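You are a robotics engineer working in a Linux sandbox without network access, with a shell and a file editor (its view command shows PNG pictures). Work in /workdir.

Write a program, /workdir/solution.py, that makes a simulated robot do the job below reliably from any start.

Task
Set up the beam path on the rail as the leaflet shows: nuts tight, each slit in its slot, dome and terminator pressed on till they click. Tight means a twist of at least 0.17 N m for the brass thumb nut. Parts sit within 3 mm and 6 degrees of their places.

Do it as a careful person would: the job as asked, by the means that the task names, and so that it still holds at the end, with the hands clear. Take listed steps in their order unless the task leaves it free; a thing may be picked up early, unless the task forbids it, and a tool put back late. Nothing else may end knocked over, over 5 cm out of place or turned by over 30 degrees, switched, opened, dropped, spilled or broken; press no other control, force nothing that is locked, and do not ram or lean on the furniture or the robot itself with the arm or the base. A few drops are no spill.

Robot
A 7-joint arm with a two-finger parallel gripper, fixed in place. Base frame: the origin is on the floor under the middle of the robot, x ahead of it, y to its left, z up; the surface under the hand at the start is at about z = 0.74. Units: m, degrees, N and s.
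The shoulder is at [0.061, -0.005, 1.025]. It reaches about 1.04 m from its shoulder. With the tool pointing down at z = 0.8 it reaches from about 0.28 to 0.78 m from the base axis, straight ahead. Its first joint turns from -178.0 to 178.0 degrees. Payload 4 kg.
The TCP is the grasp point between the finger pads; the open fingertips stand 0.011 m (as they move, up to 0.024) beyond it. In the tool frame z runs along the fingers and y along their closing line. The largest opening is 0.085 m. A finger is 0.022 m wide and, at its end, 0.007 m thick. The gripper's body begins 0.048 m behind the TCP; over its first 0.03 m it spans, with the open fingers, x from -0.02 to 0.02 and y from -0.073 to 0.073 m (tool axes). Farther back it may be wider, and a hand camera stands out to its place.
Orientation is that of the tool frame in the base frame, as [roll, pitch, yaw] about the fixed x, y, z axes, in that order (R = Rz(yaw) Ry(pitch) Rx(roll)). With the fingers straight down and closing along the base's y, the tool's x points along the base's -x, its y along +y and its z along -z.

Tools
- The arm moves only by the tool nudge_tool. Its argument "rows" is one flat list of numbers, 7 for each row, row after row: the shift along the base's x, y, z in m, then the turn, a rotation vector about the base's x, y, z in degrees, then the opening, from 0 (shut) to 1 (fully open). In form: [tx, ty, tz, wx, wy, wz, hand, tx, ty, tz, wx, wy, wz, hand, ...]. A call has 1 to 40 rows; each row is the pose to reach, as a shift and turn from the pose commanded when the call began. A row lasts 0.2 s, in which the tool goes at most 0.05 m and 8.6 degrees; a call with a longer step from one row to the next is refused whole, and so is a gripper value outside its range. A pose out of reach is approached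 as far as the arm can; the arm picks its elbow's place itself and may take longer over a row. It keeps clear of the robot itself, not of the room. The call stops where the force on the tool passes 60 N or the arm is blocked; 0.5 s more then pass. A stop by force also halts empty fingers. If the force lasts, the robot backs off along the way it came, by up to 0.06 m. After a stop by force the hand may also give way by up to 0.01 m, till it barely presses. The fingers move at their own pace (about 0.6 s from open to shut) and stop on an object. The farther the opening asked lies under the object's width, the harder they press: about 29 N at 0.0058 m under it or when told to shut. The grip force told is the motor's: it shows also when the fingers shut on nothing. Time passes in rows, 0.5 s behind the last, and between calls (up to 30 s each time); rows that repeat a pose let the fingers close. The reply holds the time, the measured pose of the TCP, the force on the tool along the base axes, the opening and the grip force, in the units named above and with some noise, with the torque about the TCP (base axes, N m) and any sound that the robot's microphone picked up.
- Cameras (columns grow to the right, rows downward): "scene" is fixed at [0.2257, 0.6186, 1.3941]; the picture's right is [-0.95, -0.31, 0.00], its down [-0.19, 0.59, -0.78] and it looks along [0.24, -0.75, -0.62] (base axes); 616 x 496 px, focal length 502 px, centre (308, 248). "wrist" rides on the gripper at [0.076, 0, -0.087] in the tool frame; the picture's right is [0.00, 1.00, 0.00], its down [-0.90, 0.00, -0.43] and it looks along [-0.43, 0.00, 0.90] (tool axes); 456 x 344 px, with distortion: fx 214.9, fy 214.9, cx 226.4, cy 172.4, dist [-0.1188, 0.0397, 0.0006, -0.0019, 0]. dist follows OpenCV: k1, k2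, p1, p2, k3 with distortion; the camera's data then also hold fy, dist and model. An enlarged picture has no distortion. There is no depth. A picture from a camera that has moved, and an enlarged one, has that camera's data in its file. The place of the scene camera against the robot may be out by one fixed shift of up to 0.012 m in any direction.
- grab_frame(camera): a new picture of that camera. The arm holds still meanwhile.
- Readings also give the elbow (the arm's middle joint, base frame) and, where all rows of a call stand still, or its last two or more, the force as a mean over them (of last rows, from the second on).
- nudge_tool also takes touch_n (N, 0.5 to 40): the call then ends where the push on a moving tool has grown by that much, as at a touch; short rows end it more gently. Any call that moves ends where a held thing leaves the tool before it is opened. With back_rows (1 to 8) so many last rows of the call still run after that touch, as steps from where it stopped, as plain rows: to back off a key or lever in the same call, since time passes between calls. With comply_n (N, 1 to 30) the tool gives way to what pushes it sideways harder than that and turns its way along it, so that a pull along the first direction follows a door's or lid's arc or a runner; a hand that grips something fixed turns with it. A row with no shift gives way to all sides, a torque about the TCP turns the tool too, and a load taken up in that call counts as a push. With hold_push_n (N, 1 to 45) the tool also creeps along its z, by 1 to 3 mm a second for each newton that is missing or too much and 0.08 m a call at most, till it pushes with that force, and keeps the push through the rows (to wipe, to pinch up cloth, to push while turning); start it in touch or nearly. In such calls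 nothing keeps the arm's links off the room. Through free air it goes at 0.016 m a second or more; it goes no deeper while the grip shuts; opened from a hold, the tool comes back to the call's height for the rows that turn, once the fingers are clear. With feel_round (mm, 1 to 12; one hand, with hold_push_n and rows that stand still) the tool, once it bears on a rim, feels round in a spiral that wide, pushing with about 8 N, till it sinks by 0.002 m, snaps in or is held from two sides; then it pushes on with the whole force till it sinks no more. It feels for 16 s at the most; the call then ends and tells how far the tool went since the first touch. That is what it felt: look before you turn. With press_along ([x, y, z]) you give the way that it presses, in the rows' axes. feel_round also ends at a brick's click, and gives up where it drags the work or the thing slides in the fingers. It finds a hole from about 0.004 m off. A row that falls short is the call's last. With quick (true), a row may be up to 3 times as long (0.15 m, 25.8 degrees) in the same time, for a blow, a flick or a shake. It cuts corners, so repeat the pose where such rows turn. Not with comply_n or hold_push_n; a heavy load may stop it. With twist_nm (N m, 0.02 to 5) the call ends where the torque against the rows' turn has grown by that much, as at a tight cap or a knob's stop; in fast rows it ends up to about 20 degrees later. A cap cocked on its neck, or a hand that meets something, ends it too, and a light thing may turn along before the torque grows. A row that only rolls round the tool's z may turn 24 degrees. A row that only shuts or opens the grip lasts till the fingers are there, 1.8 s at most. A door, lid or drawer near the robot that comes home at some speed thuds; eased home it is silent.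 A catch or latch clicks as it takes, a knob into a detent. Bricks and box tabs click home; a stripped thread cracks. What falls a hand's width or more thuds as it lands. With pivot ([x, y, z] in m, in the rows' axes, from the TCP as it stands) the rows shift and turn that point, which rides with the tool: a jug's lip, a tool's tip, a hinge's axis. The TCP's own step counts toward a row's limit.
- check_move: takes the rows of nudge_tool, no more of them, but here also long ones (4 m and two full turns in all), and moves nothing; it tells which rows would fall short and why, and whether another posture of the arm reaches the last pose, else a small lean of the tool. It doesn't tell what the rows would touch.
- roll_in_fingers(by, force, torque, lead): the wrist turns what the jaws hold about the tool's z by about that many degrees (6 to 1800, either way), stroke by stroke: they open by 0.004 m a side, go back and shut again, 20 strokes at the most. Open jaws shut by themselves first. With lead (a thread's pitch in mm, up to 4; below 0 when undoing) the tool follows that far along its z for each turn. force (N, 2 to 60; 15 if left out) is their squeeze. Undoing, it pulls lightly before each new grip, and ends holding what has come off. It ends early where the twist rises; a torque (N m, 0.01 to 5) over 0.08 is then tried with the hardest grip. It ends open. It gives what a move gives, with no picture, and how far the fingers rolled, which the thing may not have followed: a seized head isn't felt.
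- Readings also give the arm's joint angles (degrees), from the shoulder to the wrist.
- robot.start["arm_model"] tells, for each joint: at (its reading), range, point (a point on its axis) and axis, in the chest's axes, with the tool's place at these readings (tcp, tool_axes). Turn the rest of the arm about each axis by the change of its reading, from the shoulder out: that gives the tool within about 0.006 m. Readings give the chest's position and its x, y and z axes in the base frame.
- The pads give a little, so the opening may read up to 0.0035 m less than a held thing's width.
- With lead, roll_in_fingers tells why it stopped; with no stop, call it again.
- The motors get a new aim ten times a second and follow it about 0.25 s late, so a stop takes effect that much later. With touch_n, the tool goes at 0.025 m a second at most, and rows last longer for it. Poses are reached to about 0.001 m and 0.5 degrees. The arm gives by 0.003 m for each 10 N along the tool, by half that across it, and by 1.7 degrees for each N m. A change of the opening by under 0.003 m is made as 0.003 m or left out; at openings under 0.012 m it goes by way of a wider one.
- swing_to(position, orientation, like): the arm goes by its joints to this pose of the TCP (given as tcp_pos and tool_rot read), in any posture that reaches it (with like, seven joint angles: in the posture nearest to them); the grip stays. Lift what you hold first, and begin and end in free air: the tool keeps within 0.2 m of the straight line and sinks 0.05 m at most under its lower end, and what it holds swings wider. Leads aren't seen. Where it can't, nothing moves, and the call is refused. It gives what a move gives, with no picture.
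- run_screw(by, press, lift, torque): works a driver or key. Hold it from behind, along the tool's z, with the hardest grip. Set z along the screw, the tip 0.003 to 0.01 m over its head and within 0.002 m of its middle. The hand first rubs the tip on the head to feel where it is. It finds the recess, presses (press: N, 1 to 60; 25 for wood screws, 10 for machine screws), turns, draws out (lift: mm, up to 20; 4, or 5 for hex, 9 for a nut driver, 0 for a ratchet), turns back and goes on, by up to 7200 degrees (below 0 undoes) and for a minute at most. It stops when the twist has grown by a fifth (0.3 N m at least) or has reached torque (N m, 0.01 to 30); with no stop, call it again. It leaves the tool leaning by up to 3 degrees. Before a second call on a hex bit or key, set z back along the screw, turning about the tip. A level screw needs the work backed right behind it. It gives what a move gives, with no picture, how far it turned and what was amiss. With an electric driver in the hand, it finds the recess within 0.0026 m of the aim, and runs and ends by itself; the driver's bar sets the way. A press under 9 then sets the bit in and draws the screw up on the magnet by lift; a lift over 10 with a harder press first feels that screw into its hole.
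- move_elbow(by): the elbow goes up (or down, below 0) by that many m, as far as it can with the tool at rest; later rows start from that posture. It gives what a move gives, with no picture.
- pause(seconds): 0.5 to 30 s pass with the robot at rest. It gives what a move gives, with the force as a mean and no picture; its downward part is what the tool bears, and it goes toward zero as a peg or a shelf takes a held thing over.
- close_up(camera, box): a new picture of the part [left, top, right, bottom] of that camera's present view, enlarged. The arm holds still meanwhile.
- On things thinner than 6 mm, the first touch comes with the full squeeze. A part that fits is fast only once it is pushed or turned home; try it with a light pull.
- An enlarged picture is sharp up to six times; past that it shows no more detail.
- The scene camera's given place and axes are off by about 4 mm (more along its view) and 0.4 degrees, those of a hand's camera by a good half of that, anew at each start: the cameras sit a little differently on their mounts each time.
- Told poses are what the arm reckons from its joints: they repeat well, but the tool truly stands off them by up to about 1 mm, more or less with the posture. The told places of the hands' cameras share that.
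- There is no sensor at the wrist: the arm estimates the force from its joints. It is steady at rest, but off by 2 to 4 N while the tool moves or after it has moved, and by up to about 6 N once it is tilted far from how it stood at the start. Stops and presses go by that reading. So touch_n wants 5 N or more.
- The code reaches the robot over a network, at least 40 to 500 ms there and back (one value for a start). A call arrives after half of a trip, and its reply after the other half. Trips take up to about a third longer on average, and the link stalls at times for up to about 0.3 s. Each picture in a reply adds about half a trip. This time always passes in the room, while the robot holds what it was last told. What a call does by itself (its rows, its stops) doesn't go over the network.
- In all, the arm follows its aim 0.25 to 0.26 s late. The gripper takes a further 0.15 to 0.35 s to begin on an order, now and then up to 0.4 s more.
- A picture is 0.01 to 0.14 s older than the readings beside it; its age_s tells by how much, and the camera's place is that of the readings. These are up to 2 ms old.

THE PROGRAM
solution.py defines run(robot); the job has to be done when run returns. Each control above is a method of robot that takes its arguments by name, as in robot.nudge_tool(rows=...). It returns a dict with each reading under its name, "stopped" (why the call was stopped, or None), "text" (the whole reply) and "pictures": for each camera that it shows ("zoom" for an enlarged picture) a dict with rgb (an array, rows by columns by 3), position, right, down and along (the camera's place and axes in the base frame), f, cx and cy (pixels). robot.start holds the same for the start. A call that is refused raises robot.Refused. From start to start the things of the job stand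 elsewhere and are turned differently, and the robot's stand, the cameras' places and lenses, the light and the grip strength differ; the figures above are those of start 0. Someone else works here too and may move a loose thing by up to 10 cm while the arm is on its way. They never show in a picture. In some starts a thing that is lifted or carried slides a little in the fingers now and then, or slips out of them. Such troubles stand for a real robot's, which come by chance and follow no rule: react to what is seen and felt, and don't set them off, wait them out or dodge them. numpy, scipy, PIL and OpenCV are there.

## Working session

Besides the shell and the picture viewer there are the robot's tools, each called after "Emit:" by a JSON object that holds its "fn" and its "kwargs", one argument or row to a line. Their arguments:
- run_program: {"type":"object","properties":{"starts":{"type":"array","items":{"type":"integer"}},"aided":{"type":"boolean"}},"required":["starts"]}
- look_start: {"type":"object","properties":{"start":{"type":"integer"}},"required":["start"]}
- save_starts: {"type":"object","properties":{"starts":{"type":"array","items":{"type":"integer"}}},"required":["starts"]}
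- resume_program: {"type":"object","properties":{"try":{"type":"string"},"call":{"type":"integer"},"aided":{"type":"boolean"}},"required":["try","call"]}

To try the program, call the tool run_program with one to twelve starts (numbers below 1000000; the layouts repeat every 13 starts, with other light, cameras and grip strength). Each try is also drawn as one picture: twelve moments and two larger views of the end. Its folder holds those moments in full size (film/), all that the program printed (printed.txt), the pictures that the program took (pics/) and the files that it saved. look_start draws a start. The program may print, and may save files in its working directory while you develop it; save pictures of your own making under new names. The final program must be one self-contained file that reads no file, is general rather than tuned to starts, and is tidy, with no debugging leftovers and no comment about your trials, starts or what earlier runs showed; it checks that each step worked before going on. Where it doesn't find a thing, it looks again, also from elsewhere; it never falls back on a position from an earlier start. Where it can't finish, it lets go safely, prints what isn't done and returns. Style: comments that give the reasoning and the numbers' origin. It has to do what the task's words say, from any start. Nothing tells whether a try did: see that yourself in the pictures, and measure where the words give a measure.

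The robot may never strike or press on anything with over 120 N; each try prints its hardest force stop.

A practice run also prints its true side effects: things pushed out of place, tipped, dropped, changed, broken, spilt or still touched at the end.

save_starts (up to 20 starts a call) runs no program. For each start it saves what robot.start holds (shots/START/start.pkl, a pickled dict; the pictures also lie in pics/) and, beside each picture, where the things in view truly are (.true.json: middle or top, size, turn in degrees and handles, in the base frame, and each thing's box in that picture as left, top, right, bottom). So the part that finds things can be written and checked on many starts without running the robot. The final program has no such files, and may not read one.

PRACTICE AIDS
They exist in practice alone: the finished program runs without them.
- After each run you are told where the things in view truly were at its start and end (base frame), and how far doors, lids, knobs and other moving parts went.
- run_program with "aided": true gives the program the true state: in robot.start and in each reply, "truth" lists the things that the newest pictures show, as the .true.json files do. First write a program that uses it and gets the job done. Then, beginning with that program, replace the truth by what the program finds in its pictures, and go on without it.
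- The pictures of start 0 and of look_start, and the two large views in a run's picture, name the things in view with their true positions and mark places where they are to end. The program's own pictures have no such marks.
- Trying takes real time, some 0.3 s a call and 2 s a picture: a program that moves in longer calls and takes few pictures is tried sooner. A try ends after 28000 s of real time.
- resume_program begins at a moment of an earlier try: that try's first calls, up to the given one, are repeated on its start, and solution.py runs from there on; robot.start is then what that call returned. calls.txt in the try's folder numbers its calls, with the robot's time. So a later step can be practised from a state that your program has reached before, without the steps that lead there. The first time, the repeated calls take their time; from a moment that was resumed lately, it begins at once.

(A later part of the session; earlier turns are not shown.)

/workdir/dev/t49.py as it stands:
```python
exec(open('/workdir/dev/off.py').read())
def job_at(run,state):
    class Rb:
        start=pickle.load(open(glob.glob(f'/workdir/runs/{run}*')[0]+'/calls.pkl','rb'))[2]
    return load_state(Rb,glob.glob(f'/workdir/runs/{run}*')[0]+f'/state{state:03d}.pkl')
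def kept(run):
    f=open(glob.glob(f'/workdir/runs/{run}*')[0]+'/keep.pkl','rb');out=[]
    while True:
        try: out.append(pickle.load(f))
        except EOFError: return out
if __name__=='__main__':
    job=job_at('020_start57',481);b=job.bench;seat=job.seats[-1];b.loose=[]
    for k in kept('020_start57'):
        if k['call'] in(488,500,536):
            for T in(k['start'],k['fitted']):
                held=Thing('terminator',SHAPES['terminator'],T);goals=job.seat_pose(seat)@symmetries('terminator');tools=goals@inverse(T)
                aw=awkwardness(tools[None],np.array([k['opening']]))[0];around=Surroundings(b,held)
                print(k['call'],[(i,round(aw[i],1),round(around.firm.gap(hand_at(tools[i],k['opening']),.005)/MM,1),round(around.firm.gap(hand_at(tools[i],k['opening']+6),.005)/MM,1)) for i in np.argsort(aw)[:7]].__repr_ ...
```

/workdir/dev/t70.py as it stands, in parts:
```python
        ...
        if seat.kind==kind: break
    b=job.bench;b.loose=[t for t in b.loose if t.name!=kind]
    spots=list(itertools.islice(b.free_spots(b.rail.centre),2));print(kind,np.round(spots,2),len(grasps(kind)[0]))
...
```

```bash
cd /workdir && cut -c1-220 runs/024_start9/log.txt | grep -v "outline\|candidates\|leaning" | sed -n '20,170p'
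```

```text
[59 163s] found green 0.614 [ 0.367 -0.488  0.771] tilt 0
[59 163s] found purple 0.641 [ 0.566 -0.414  0.763] tilt 1
[59 163s] found orange 0.703 [ 0.478 -0.5    0.774] tilt 0
[59 163s] found orange 0.659 [ 0.592 -0.524  0.763] tilt 1
[59 163s] found powder 0.38 [ 0.36  -0.272  0.748] tilt 3
[59 163s] found dome 0.682 [ 0.444 -0.348  0.752] tilt 90
[59 163s] found yellow 0.729 [ 0.534 -0.58   0.774] tilt 0
[59 163s] found nut 0.71 [ 0.374 -0.559  0.756] tilt 2
[59 163s] found nut 0.656 [ 0.332 -0.468  0.749] tilt 11
[59 163s] found nut 0.653 [ 0.508 -0.631  0.75 ] tilt 48
[59 163s] found nut 0.606 [ 0.436 -0.627  0.751] tilt 52
[59 163s] found terminator 0.532 [ 0.391 -0.43   0.755] tilt 89
[59 163s] found white 0.553 [ 0.624 -0.482  0.763] tilt 0
[65 188s] found powder 0.733 [ 0.36  -0.271  0.747] tilt 1
[65 188s] STATE silver
[65 192s] take silver cost 0.99 lean in part 0 lean 0 tip [ 0.  0. 30.] 44 56
[68 201s] confirm silver was 0.593 now 0.581 moved [-0.4 -0.2 -0.2] 0.114
[70 205s]   at grasp: touched False [-0.1 -0.2 -0.4] 0.139 joints [ 20.   39.6 -12.7 102.   12.8  39.8  47.2] force [-0.6 -0.9  0.4]
[71 207s]   width 43.9 of 44 force [-2.3 -1.5  1.4]
[72 208s]   held silver support 0.87 0.87  change in tool [ 0.1 -0.3  0.6] [-0.1  0.  -0. ]
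[75 217s]   held silver support 0.83 0.83  change in tool [-0.4 -0.3 -0.1] [ 0.  -0.2  0. ]
[76 217s] rail support 0.502 moved [ 0.  -0.5 -0. ] 0.0512
[78 220s]   held silver support 0.83 0.83  change in tool [0.2 0.2 0.2] [-0.  0. -0.]
[79 220s] rail support 0.714 moved [ 0.1  0.1 -0.2] 0.0426
[80 221s]   lined up [ 0.1 -0.1 19.2] joints [-15.1  40.5 -11.7  91.5  10.1  49.4  89.7] force [-0.2 -1.  -3.8]
[81 228s]   touched True off seat [-0.  -0.3  0. ] force [-2.9 -0.6 -4. ] 
[84 232s] rail support 0.619 moved [-0.3  0.2  0.2] 0.0532
[84 232s] confirm silver was 0.43 now 0.582 moved [ 0.2 -0.2  0.1] 0.289
[84 232s]     sits? silver [ 0.2 -0.2  0.1] 0.289
[84 232s]     sits? silver [ 0.2 -0.2  0.1] 0.289
[84 232s]     sits? silver [ 0.2 -0.2  0.1] 0.289
[84 232s] STATE stage
[84 235s] take stage cost 2.03 lean in part 0 lean 0 tip [ 0.  0. 11.] 47.4 59.4
[87 240s] confirm stage was 0.655 now 0.64 moved [-0.2 -0.1 -0. ] 0.262
[89 244s]   at grasp: touched False [0.2 0.1 0.1] 0.271 joints [ 21.2  37.3   7.  111.9  -8.   31.4 -12.1] force [-1.3  1.6 -0.6]
[90 246s]   width 46.8 of 47.4 force [-1.9  1.1 -0.5]
[91 247s]   held stage support 0.73 0.73  change in tool [-0.1 -0.3  0.8] [-0.3 -0.2 -0.1]
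[92 250s] INJECT stage [0.482 0.053 0.882]
[94 257s] TROUBLE the stage part slipped out of the fingers
[94 257s] STATE stage
[94 257s] hunt stage [0.493 0.003 0.891]
[110 274s] confirm detector was 0.57 now 0.629 moved [ 0.1 -0.5 -0.1] 0.182
[110 274s] confirm screen was 0.494 now 0.00588 moved [-1.5 -0.5  1.4] 1.35
[110 274s]   covered 42.042248 [ 0.313 -0.187  0.76 ]
[110 274s]   covered 42.03512 [ 0.313 -0.1    0.76 ]
[110 284s]   covered 42.042248 [ 0.313 -0.187  0.76 ]
[110 284s]   covered 42.03512 [ 0.313 -0.1    0.76 ]
[110 285s] found stage 0.675 [0.46  0.133 0.762] tilt 178
[110 285s] found screen 0.552 [0.54  0.164 0.774] tilt 2
[110 289s] take stage cost 30.6 lean in part 180 lean 2 tip [ 0.   0.  25.5] 47.4 59.4
[113 299s] confirm stage was 0.675 now 0.67 moved [-0.1 -0.3 -0.3] 0.721
[115 303s]   at grasp: touched False [-0.  1. -0.] 0.226 joints [ 23.   39.1   7.4 109.8 -11.3  32.2  49.8] force [-1.8 -1.  -0.8]
[116 305s]   width 46.8 of 47.4 force [-2.1 -1.4 -0.8]
[117 306s]   held stage support 0.75 0.75  change in tool [-0.4 -1.   0.5] [-0.7 -0.5  0.1]
[121 329s]   elbow 0.0253 [ -3.7  51.8  17.7  91.7 -21.4  84.  -30.9]
[122 334s]   parked at [-0.3  0.3  0. ] [-4.  -1.7  5.7]
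[125 338s] confirm stage was 0.43 now 0.0899 moved [-0.2  1.1  0.1] 2.11
[131 347s]   covered 34.241463 [ 0.368 -0.023  0.76 ]
[131 347s]   covered 33.737415 [0.318 0.012 0.76 ]
[131 355s] found stage 0.67 [0.342 0.003 0.754] tilt 179
[131 355s] STATE stage
[131 359s] take stage cost 32.9 lean in part 135 lean 45 tip [ 0.   5.9 18. ] 47.4 59.4
[133 367s] confirm stage was 0.67 now 0.511 moved [ 0.  -1.6 -0.2] 0.814
[135 371s]   at grasp: touched False [-0.2 -0.2  0. ] 0.385 joints [ 55.7  50.1  13.8 135.3  62.4  33.6   1.5] force [-0.9  2.1 -0.6]
[136 372s]   width 46.8 of 47.4 force [-1.   2.2 -0.3]
[137 373s]   held stage support 0.86 0.86  change in tool [ 0.7 -0.3 -0.7] [-0.3  0.3  0.1]
[141 398s]   parked at [-0.1 -0.  -1.2] [-0.6 -0.3  2.5]
[144 401s] confirm stage was 0.43 now 0.0834 moved [-0.6 -0.4  0. ] 1.03
[150 410s]   covered 60.508102 [ 0.388 -0.043  0.76 ]
[150 410s]   covered 48.278263 [0.378 0.017 0.76 ]
[150 418s] found stage 0.691 [ 0.389 -0.023  0.754] tilt 180
[150 418s] STATE stage
[150 421s] take stage cost 33 lean in part 135 lean 45 tip [ 0.   5.9 18. ] 47.4 59.4
[154 435s]   elbow 0.0165 [-26.1  50.3  14.5 100.9 -37.8  74.8 -11.7]
[155 435s] confirm stage was 0.691 now 0.573 moved [-0.4  1.4  0.1] 0.696
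[157 439s]   at grasp: touched False [-0.3  0.8 -0.3] 0.081 joints [-23.9  53.6  12.1 106.2 -41.9  67.1  -8.9] force [-3.6 -2.3  2.7]
[158 440s]   width 46.8 of 47.4 force [-3.6 -2.3  2.6]
[159 441s]   held stage support 0.65 0.83 SLID change in tool [-0.  -0.1 -1.2] [-0.2  0.2 -0.2]
[162 457s]   parked at [-0.1 -0.9 -0. ] [-2.5 -0.5 -0.5]
[165 460s] confirm stage was 0.43 now 0.148 moved [ 0.8 -0.6 -0. ] 2.08
[171 468s]   covered 43.10395 [ 0.355 -0.068  0.76 ]
[171 468s]   covered 35.43019 [ 0.385 -0.016  0.76 ]
[171 476s] found stage 0.722 [ 0.375 -0.05   0.754] tilt 180
[171 476s] STATE stage
[171 480s] take stage cost 32.7 lean in part 135 lean 45 tip [ 0.   5.9 18. ] 47.4 59.4
[175 493s]   elbow 0.0198 [-31.5  48.7  17.8 106.4 -41.6  72.8  -9.3]
[176 494s] confirm stage was 0.722 now 0.555 moved [ 0.1  1.1 -0.1] 0.691
[178 498s]   at grasp: touched False [0.3 0.3 0.4] 0.163 joints [-29.5  52.8  14.9 110.7 -46.3  65.9  -6.4] force [-3.3 -0.5  1.3]
[179 499s]   width 46.8 of 47.4 force [-3.2 -0.7  1.4]
[180 500s]   held stage support 0.81 0.82  change in tool [-0.  -0.2 -0.7] [-0.1  0.2 -0.1]
[183 521s]   parked at [ 0.5 -1.  -0.5] [-1.9 -0.9  2.1]
[186 525s] confirm stage was 0.43 now 0.105 moved [-0.7 -0.3  0. ] 2.16
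[193 537s] confirm powder was 0.733 now 0.731 moved [0.  0.4 0.3] 0.34
[193 537s]   covered 80.489426 [ 0.423 -0.2    0.76 ]
[193 537s]   covered 56.28752 [ 0.371 -0.17   0.76 ]
[193 545s] found stage 0.704 [ 0.403 -0.177  0.755] tilt 180
[193 545s] STATE stage
[193 549s] take stage cost 32.9 lean in part 150 lean 30 tip [ 0.   7.2 21.1] 47.4 59.4
[196 560s]   elbow 0.0177 [-22.   51.6  17.2  80.8 -15.4  80.2   3.2]
[197 560s] confirm stage was 0.704 now 0.587 moved [-0.7  0.3 -0.2] 0.456
[199 564s]   at grasp: touched False [ 0.4  0.4 -0.6] 0.145 joints [-21.6  54.1  16.2  87.5 -16.5  71.8   4.4] force [-0.7 -0.7  0.2]
[200 566s]   width 46.8 of 47.4 force [-1.  -1.3  0.4]
[201 566s]   held stage support 0.82 0.84  change in tool [-0.  -0.7  0.6] [-0.5  0.1  0.4]
[204 584s]   parked at [-0.2 -0.3 -0.4] [-2.7 -1.5 -2.1]
[207 587s] confirm stage was 0.43 now 0.103 moved [ 0.3 -0.3 -0. ] 2.82
[214 599s] confirm powder was 0.733 now 0.753 moved [-0.2 -0.5 -0.2] 0.534
[214 599s]   covered 69.18831 [ 0.365 -0.134  0.76 ]
[214 599s]   covered 66.069786 [ 0.423 -0.154  0.76 ]
[214 607s] found stage 0.675 [ 0.404 -0.139  0.755] tilt 179
[214 607s] STATE stage
[214 610s] take stage cost 32.7 lean in part 135 lean 45 tip [ 0.   5.9 18. ] 47.4 59.4
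[217 621s] confirm stage was 0.675 now 0.361 moved [ 0.1  0.1 -0.3] 0.845
[219 625s]   at grasp: touched False [-0.2  0.3 -0.2] 0.281 joints [-26.8  64.   -9.7  73.1   6.8  88.6  -6.5] force [-1.  -2.5  1.7]
[220 626s]   width 46.8 of 47.4 force [-0.9 -1.7  1.2]
[221 627s]   held stage support 0.71 0.71  change in tool [-0.2 -0.2  1. ] [ 0.  -0.2 -0.1]
[224 642s]   parked at [ 0.9 -0.2 -0.2] [-1.2 -0.5 -0.7]
[227 645s] confirm stage was 0.43 now 0.162 moved [ 0.  -0.3 -0.1] 3.91
[234 658s] confirm powder was 0.733 now 0.772 moved [ 0.3  0.5 -0.1] 0.172
[234 658s]   covered 64.42984 [ 0.423 -0.159  0.76 ]
[234 658s]   covered 60.192444 [ 0.363 -0.154  0.76 ]
[234 665s] found stage 0.707 [ 0.401 -0.16   0.754] tilt 180
[234 665s] STATE stage
[234 668s] take stage cost 32.9 lean in part 135 lean 45 tip [ 0.   5.9 18. ] 47.4 59.4
[237 678s] confirm stage was 0.707 now 0.226 moved [-1.4 -0.2  0.2] 0.174
[237 678s] TROUBLE the stage part is not as it was
[237 678s] STATE stage
[237 678s] hunt stage [ 0.401 -0.16   0.754]
[253 695s] confirm powder was 0.733 now 0.754 moved [-0.1 -0.3 -0.1] 0.26
[253 695s]   covered 65.82121 [ 0.424 -0.155  0.76 ]
[253 695s]   covered 65.808716 [ 0.364 -0.163  0.76 ]
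[253 703s] found stage 0.743 [ 0.401 -0.16   0.755] tilt 180
[253 706s] take stage cost 34.5 lean in part 135 lean 45 tip [ 0.   6.6 19.4] 47.4 59.4
[256 717s] confirm stage was 0.743 now 0.258 moved [-0.9 -0.1 -0. ] 0.345
[256 717s] TROUBLE the stage part is not as it was
[256 717s] STATE stage
[256 717s] hunt stage [ 0.401 -0.16   0.755]
[272 733s] confirm powder was 0.733 now 0.746 moved [-0.2 -0.2 -0. ] 0.185
[272 733s]   covered 64.074486 [ 0.424 -0.155  0.76 ]
[272 733s]   covered 55.661045 [ 0.364 -0.155  0.76 ]
[272 741s] found stage 0.734 [ 0.401 -0.16   0.755] tilt 180
[272 744s] take stage cost 34.9 lean in part 135 lean 45 tip [  0.  -52.1   9.6] 26 38
[275 755s]   elbow 0.0221 [ -8.2  70.7  19.1  45.1  -3.8 108.6  20.2]
[276 756s] confirm stage was 0.734 now 0.247 moved [-0.4 -0.3 -0.2] 0.736
[276 756s] TROUBLE the stage part is not as it was
[276 756s] STATE stage
[276 756s] hunt stage [ 0.401 -0.16   0.755]
[292 773s] confirm powder was 0.733 now 0.745 moved [0.3 0.2 0.5] 0.141
[292 773s]   covered 63.967857 [ 0.424 -0.158  0.76 ]
[292 773s]   covered 58.94253 [ 0.364 -0.165  0.76 ]
[292 780s] found stage 0.714 [ 0.401 -0.16   0.755] tilt 180
[292 783s] take stage cost 36.1 lean in part 150 lean 30 tip [  0.  -43.7   7.2] 26 38
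```

```bash
cd /workdir && cat dev/dev.py | head -70; for d in runs/020* runs/023*; do echo $d $(tail -1 $d/log.txt); done; dmesg 2>/dev/null | tail -5; ls -la --time-style=full-iso runs/024_start{8,9,11,12}/log.txt
```

```text
# development hooks: logging, overlays, snapshots (never part of the final program)
import pickle as _pickle, time as _time, os as _os
np.set_printoptions(precision=3, suppress=True, linewidth=200)
_LOG = dict(calls=0, t0=_time.time(), clock=0.0, n=0, dir='.')
def log(*a):
    with open(_LOG['dir'] + '/log.txt', 'a') as f:
        print('[%d %.0fs]' % (_LOG['calls'], _time.time() - _LOG['t0']), *[('%.3g' % x if isinstance(x, float) else x) for x in a], file=f)
def mm(x): return np.round(np.asarray(x) / MM, 1)
def overlay(v, things, others=(), sc=1, label=''):
    im = cv2.resize(v.rgb[..., ::-1], None, fx=sc, fy=sc, interpolation=cv2.INTER_CUBIC)
    for t in things:
        for tr in traces_of(t, [v], list(others) + list(things), 1500):
            tr.measure(max(0.35 * MM, 0.7 * v.pixel_size(t.centre)))
            for q, f in zip(tr.pixels, tr.found): cv2.circle(im, tuple(np.round(((q + 0.5) * sc - 0.5) * 16).astype(int)), 12, (0, 255, 0) if f > 0.4 else (0, 0, 255), -1, cv2.LINE_AA, 4)
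    cv2.putText(im, label, (3, 12), 0, 0.45, (0, 255, 255), 1); return im
def snap(label, v, things, others=()):
    _LOG['n'] += 1
    cv2.imwrite(_LOG['dir'] + '/o%03d_%02d_%s.jpg' % (_LOG['calls'], _LOG['n'] % 100, label.split()[0]), overlay(v, things, others, label='%d %s' % (_LOG['calls'], label)), [1, 88])
def sheet(ims, cols, out='/workdir/pics/m.png'):
    h = max(i.shape[0] for i in ims); w = max(i.shape[1] for i in ims); M = np.zeros((-(-len(ims) // cols) * h, cols * w, 3), np.uint8)
    for k, i in enumerate(ims): M[k // cols * h:k // cols * h + i.shape[0], k % cols * w:k % cols * w + i.shape[1]] = i
    cv2.imwrite(out, M)
class Recorder:
    def __init__(s, robot):
        s.robot, s.start, s.Refused = robot, robot.start, robot.Refused
        s.f = open('calls.pkl', 'ab'); _pickle.dump(('start', {}, robot.start), s.f); s.f.flush()
    def __getattr__(s, name):
        def call(**a):
            try: r = getattr(s.robot, name)(**a)
            except s.Refused as e:
                log('REFUSED', name, e); _pickle.dump((name, a, str(e)), s.f); s.f.flush(); raise
            _LOG['calls'] += 1; _pickle.dump((name, a, r), s.f); s.f.flush()
            with open('calls.log', 'a') as f:
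                print(_LOG['calls'], name, {k: (len(v) // 7 if k == 'rows' else np.round(v, 3).tolist() if not isinstance(v, str) else v) for k, v in a.items()}, '|', r.get('text', '').replace('\n', ' ; ') if name not in ('close_up', 'grab_frame') else '', file=f)
            return r
        return call
def save_state(job, tag):
    b = job.bench; ts = lambda L: [(t.name, t.T, t.likeness) for t in L]
    _pickle.dump(dict(fixed=ts([b.rail, b.tray, b.mat]), furniture=ts(b.furniture), loose=ts(b.loose), mounted=ts(b.mounted), last=ts(b.last_seen.values()), bare=b.bare_table,
                      fast=[s.fast for s in job.seats], seats=[b.mounted.index(s.part) if s.part in b.mounted else None for s in job.seats], mount=(job.eyes.mount.error, job.eyes.mount.table_colour), lens=job.eyes.lens, in_tool=job.eyes.in_tool, asked=job.arm.asked, calls=_LOG['calls']),
                 open(_LOG['dir'] + '/state%03d.pkl' % _LOG['calls'], 'wb'))
    log('STATE', tag)
def load_state(robot, path):
    d = _pickle.load(open(path, 'rb'))
    def ts(L):
        out = [Thing(n, SHAPES[n], T) for n, T, _ in L]
        for t, x in zip(out, L): t.likeness = x[2]
        return out
    start = robot.start
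    if 'tcp_pos' not in start:
        f = open(_os.path.dirname(path) + '/calls.pkl', 'rb'); R = []
        try:
            while True: R.append(_pickle.load(f)[2])
        except EOFError: pass
        R = [r for r in R if not isinstance(r, str)]; first = int(open(_os.path.dirname(path) + '/first.txt').read()) if _os.path.exists(_os.path.dirname(path) + '/first.txt') else 0
        start = [r for r in R[:d['calls'] - first + 1] if 'tcp_pos' in r][-1]
    open(_LOG['dir'] + '/first.txt', 'w').write(str(d['calls']))
    robot.start = {**start, 'pictures': {'wrist': d['lens']}}
    job = Job(robot); b = job.bench
    b.rail, b.tray, b.mat = ts(d['fixed']); b.furniture, b.loose, b.mounted, b.last_seen, b.bare_table = ts(d['furniture']), ts(d['loose']), ts(d['mounted']), {t.name: t for t in ts(d['last'])} if isinstance(d['last'], list) else {}, d['bare']
    for s, k in zip(job.seats, d['seats']): s.part = None if k is None else b.mounted[k]
    for s, k in zip(job.seats, d.get('fast', [])): s.fast = k
    job.eyes.mount.error, job.eyes.mount.table_colour = d['mount']; job.eyes.in_tool = d['in_tool']; job.arm.asked = d['asked']; _LOG['calls'] = d['calls']
    return job
def keep(tag, view, tool, held, load, others, opening):
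    with open(_LOG['dir'] + '/keep.pkl', 'ab') as f:
        _pickle.dump(dict(tag=tag, call=_LOG['calls'], name=held.name, tool=tool, start=held.T, fitted=inverse(tool) @ load.T, base=held.likeness, opening=opening, others=[(o.name, o.T) for o in others],
                          picture=dict(rgb=view.rgb, f=view.f, cx=view.c[0] + 0.5, cy=view.c[1] + 0.5, position=view.told[:3, 3], right=view.told[:3, 0], down=view.told[:3, 1], along=view.told[:3, 2]),
                          mount=(view.mount.error, view.mount.table_colour)), f)
runs/020_start53 [581 2294s] END 909 MB 208 s cpu
runs/020_start55 [587 2409s] END 890 MB 189 s cpu
runs/020_start56 [331 4331s] END 679 MB 3206 s cpu
runs/020_start57 [567 1956s] END 812 MB 164 s cpu
runs/023_start10 [892 3165s] END 1064 MB 487 s cpu
runs/023_start11 [1578 5123s] END 856 MB 1121 s cpu
runs/023_start8 [370 1883s] END 645 MB 639 s cpu
runs/023_start9 [976 4618s] END 713 MB 1744 s cpu
-rw-r--r-- 1 agent agent 42503 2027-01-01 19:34:45.377183090 +0000 runs/024_start11/log.txt
-rw-r--r-- 1 agent agent 40429 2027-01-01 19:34:51.457183312 +0000 runs/024_start12/log.txt
-rw-r--r-- 1 agent agent 34221 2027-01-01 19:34:45.450246727 +0000 runs/024_start8/log.txt
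-rw-r--r-- 1 agent agent 31160 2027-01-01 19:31:33.820992889 +0000 runs/024_start9/log.txt
```

```bash
cd /workdir && export OMP_NUM_THREADS=1 OPENBLAS_NUM_THREADS=1 && sed -i 's/^    b=job.bench;b.loose=\[t for t in b.loose if t.name!=kind\]$/    b=job.bench;b.loose=[t for t in b.loose if t.name!=kind]/' dev/t70.py && timeout 500 python3 dev/t70.py 023_start10 stage,silver,detector; for r in 8 11 12; do echo; echo == $r; grep -E "INJECT|TROUBLE|STUCK|CRASH|AFRESH" runs/024_start$r/log.txt | cut -c1-150; done
```

```text
stage [[ 0.34 -0.19  0.74]
 [ 0.35 -0.08  0.74]] 6770
  [0. 0. 1.] 46 [2.4, 7.5, 7.3, 8.7, None] onward [2.9, 5.3, 2.6, 2.2, 2.2, 2.2]
  [0.88 0.   0.48] 15 [7.9, 6.6, 11.7, None, None] onward [9.4, 7.4, 7.4, 7.4, 7.4, 9.5]
  [-0.88  0.    0.48] 15 [7.0, 12.3, 6.3, None, None] onward [7.0, 7.0, None, 9.3, 7.0, 7.0]
  [-0.   -1.   -0.03] 7 [None, None, None, 3.2, 8.7] onward [None, None, None, None, None, None]
  [-0. -0. -1.] 52 [None, None, None, None, 4.9] onward [None, None, None, None, None, None]
silver [[ 0.34 -0.19  0.74]
 [ 0.35 -0.08  0.74]] 10336
  [0. 0. 1.] 27 [1.1, 7.6, 5.9, 5.2, 5.6, None, None] onward [1.0, 1.0, 1.0, 1.0, 1.0, 1.0]
  [1. 0. 0.] 20 [5.5, 2.0, None, 2.8, None, 9.8, 7.9] onward [None, 5.2, 5.8, 5.3, 5.2, None]
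  [-1.  0.  0.] 20 [5.3, None, 2.0, None, 2.8, 9.8, 8.5] onward [5.3, 5.3, None, None, 5.3, 7.5]
  [0.81 0.59 0.  ] 13 [5.2, 2.8, None, 3.6, 17.7, None, 5.8] onward [5.2, 5.5, 6.4, 6.3, None, 7.0]
  [-0.81  0.59  0.  ] 13 [6.1, None, 2.8, None, 3.6, None, 9.6] onward [8.1, 7.2, 7.0, None, None, 8.1]
  [ 0.   -0.91 -0.41] 20 [None, 13.2, None, None, None, 7.8, 10.0] onward [None, None, None, None, None, None]
  [-0. -0. -1.] 41 [None, None, None, 5.7, 13.8, 9.6, 4.4] onward [None, None, None, None, None, None]
detector [[ 0.34 -0.19  0.74]
 [ 0.35 -0.08  0.74]] 7832
  [0. 0. 1.] 21 [1.0, 2.5, 7.4, 6.0, None, None, None, None, None] onward [1.0, 1.0, 1.5, 1.5, 1.0, 1.0]
  [-0.78  0.    0.62] 8 [2.2, 1.6, None, 2.5, None, None, None, None, None] onward [2.1, 2.1, 3.4, 3.2, 2.1, 2.1]
  [1. 0. 0.] 38 [6.3, None, 2.3, None, None, 6.6, None, 5.9, None] onward [None, 6.5, None, None, 7.1, None]
  [-1.  0.  0.] 30 [None, 2.4, None, 2.1, None, 7.6, 3.6, 6.8, 7.1] onward [None, 4.9, None, None, 4.8, 5.4]
  [-0.   -0.95 -0.32] 23 [None, None, None, None, 4.6, None, 6.6, 5.0, 6.2] onward [None, None, None, None, None, None]
  [ 0.    0.74 -0.67] 16 [None, None, 7.6, None, None, 4.2, 6.4, 6.2, 5.6] onward [None, None, None, None, None, None]
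  [-0.56  0.   -0.83] 7 [None, None, None, 3.4, 7.2, 5.1, 2.2, 4.2, 3.4] onward [None, None, None, None, None, None]
  [-0.   -0.53 -0.85] 7 [None, None, 6.1, 6.1, 5.2, 6.2, 4.1, 4.1, 4.4] onward [None, None, None, None, None, None]
  [-0. -0. -1.] 7 [None, None, None, None, 6.4, 4.9, 4.9, 4.5, 4.1] onward [None, None, None, None, None, None]

== 8
[87 241s] INJECT stage [0.602 0.059 0.859]
[89 246s] TROUBLE the stage part slipped out of the fingers
[166 470s] INJECT detector [ 0.697 -0.238  0.862]
[168 478s] TROUBLE the detector part slipped out of the fingers
[202 558s] TROUBLE the detector part is not as it was
[261 750s] TROUBLE the detector part does not go in
[292 883s] TROUBLE the detector part does not go in
[293 896s] TROUBLE the detector part slipped out of the fingers
[357 1015s] INJECT nut [ 0.465 -0.436  0.829]
[359 1021s] TROUBLE the nut part slipped out of the fingers
[384 1057s] TROUBLE the nut part slipped out of the fingers
[526 1374s] INJECT blue [ 0.721 -0.274  0.856]
[528 1381s] TROUBLE the blue part slipped out of the fingers
[552 1422s] TROUBLE the fingers did not close properly on the blue part
[577 1463s] TROUBLE the fingers did not close properly on the blue part
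[602 1506s] TROUBLE the fingers did not close properly on the blue part
[625 1544s] TROUBLE there is no way to take the blue part
[632 1566s] TROUBLE there is no way to take the blue part
[639 1587s] TROUBLE there is no way to take the blue part

== 11
[96 284s] INJECT stage [0.465 0.009 0.86 ]
[98 288s] TROUBLE the stage part slipped out of the fingers
[160 397s] INJECT detector [ 0.527 -0.294  0.863]
[162 406s] TROUBLE the detector part slipped out of the fingers
[228 521s] INJECT nut [ 0.332 -0.517  0.828]
[230 525s] TROUBLE the nut part slipped out of the fingers
[373 819s] INJECT blue [ 0.511 -0.296  0.861]
[375 826s] TROUBLE the blue part slipped out of the fingers
[418 900s] INJECT green [ 0.523 -0.247  0.857]
[420 908s] TROUBLE the green part slipped out of the fingers
[464 984s] INJECT white [ 0.542 -0.358  0.845]
[466 991s] TROUBLE the white part slipped out of the fingers
[491 1045s] TROUBLE the white part slipped out of the fingers
[513 1088s] TROUBLE the white part is not as it was
[657 1423s] INJECT screen [0.554 0.006 0.876]
[659 1429s] TROUBLE the screen part slipped out of the fingers

== 12
[88 301s] INJECT stage [0.376 0.044 0.882]
[90 307s] TROUBLE the stage part slipped out of the fingers
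[153 420s] INJECT detector [ 0.462 -0.303  0.862]
[155 428s] TROUBLE the detector part slipped out of the fingers
[250 691s] INJECT nut [ 0.285 -0.497  0.829]
[252 696s] TROUBLE the nut part slipped out of the fingers
[454 1142s] INJECT blue [ 0.496 -0.405  0.854]
[456 1149s] TROUBLE the blue part slipped out of the fingers
[516 1288s] INJECT green [ 0.431 -0.37   0.846]
[518 1297s] TROUBLE the green part slipped out of the fingers
[594 1474s] TROUBLE the fingers did not close properly on the purple part
```

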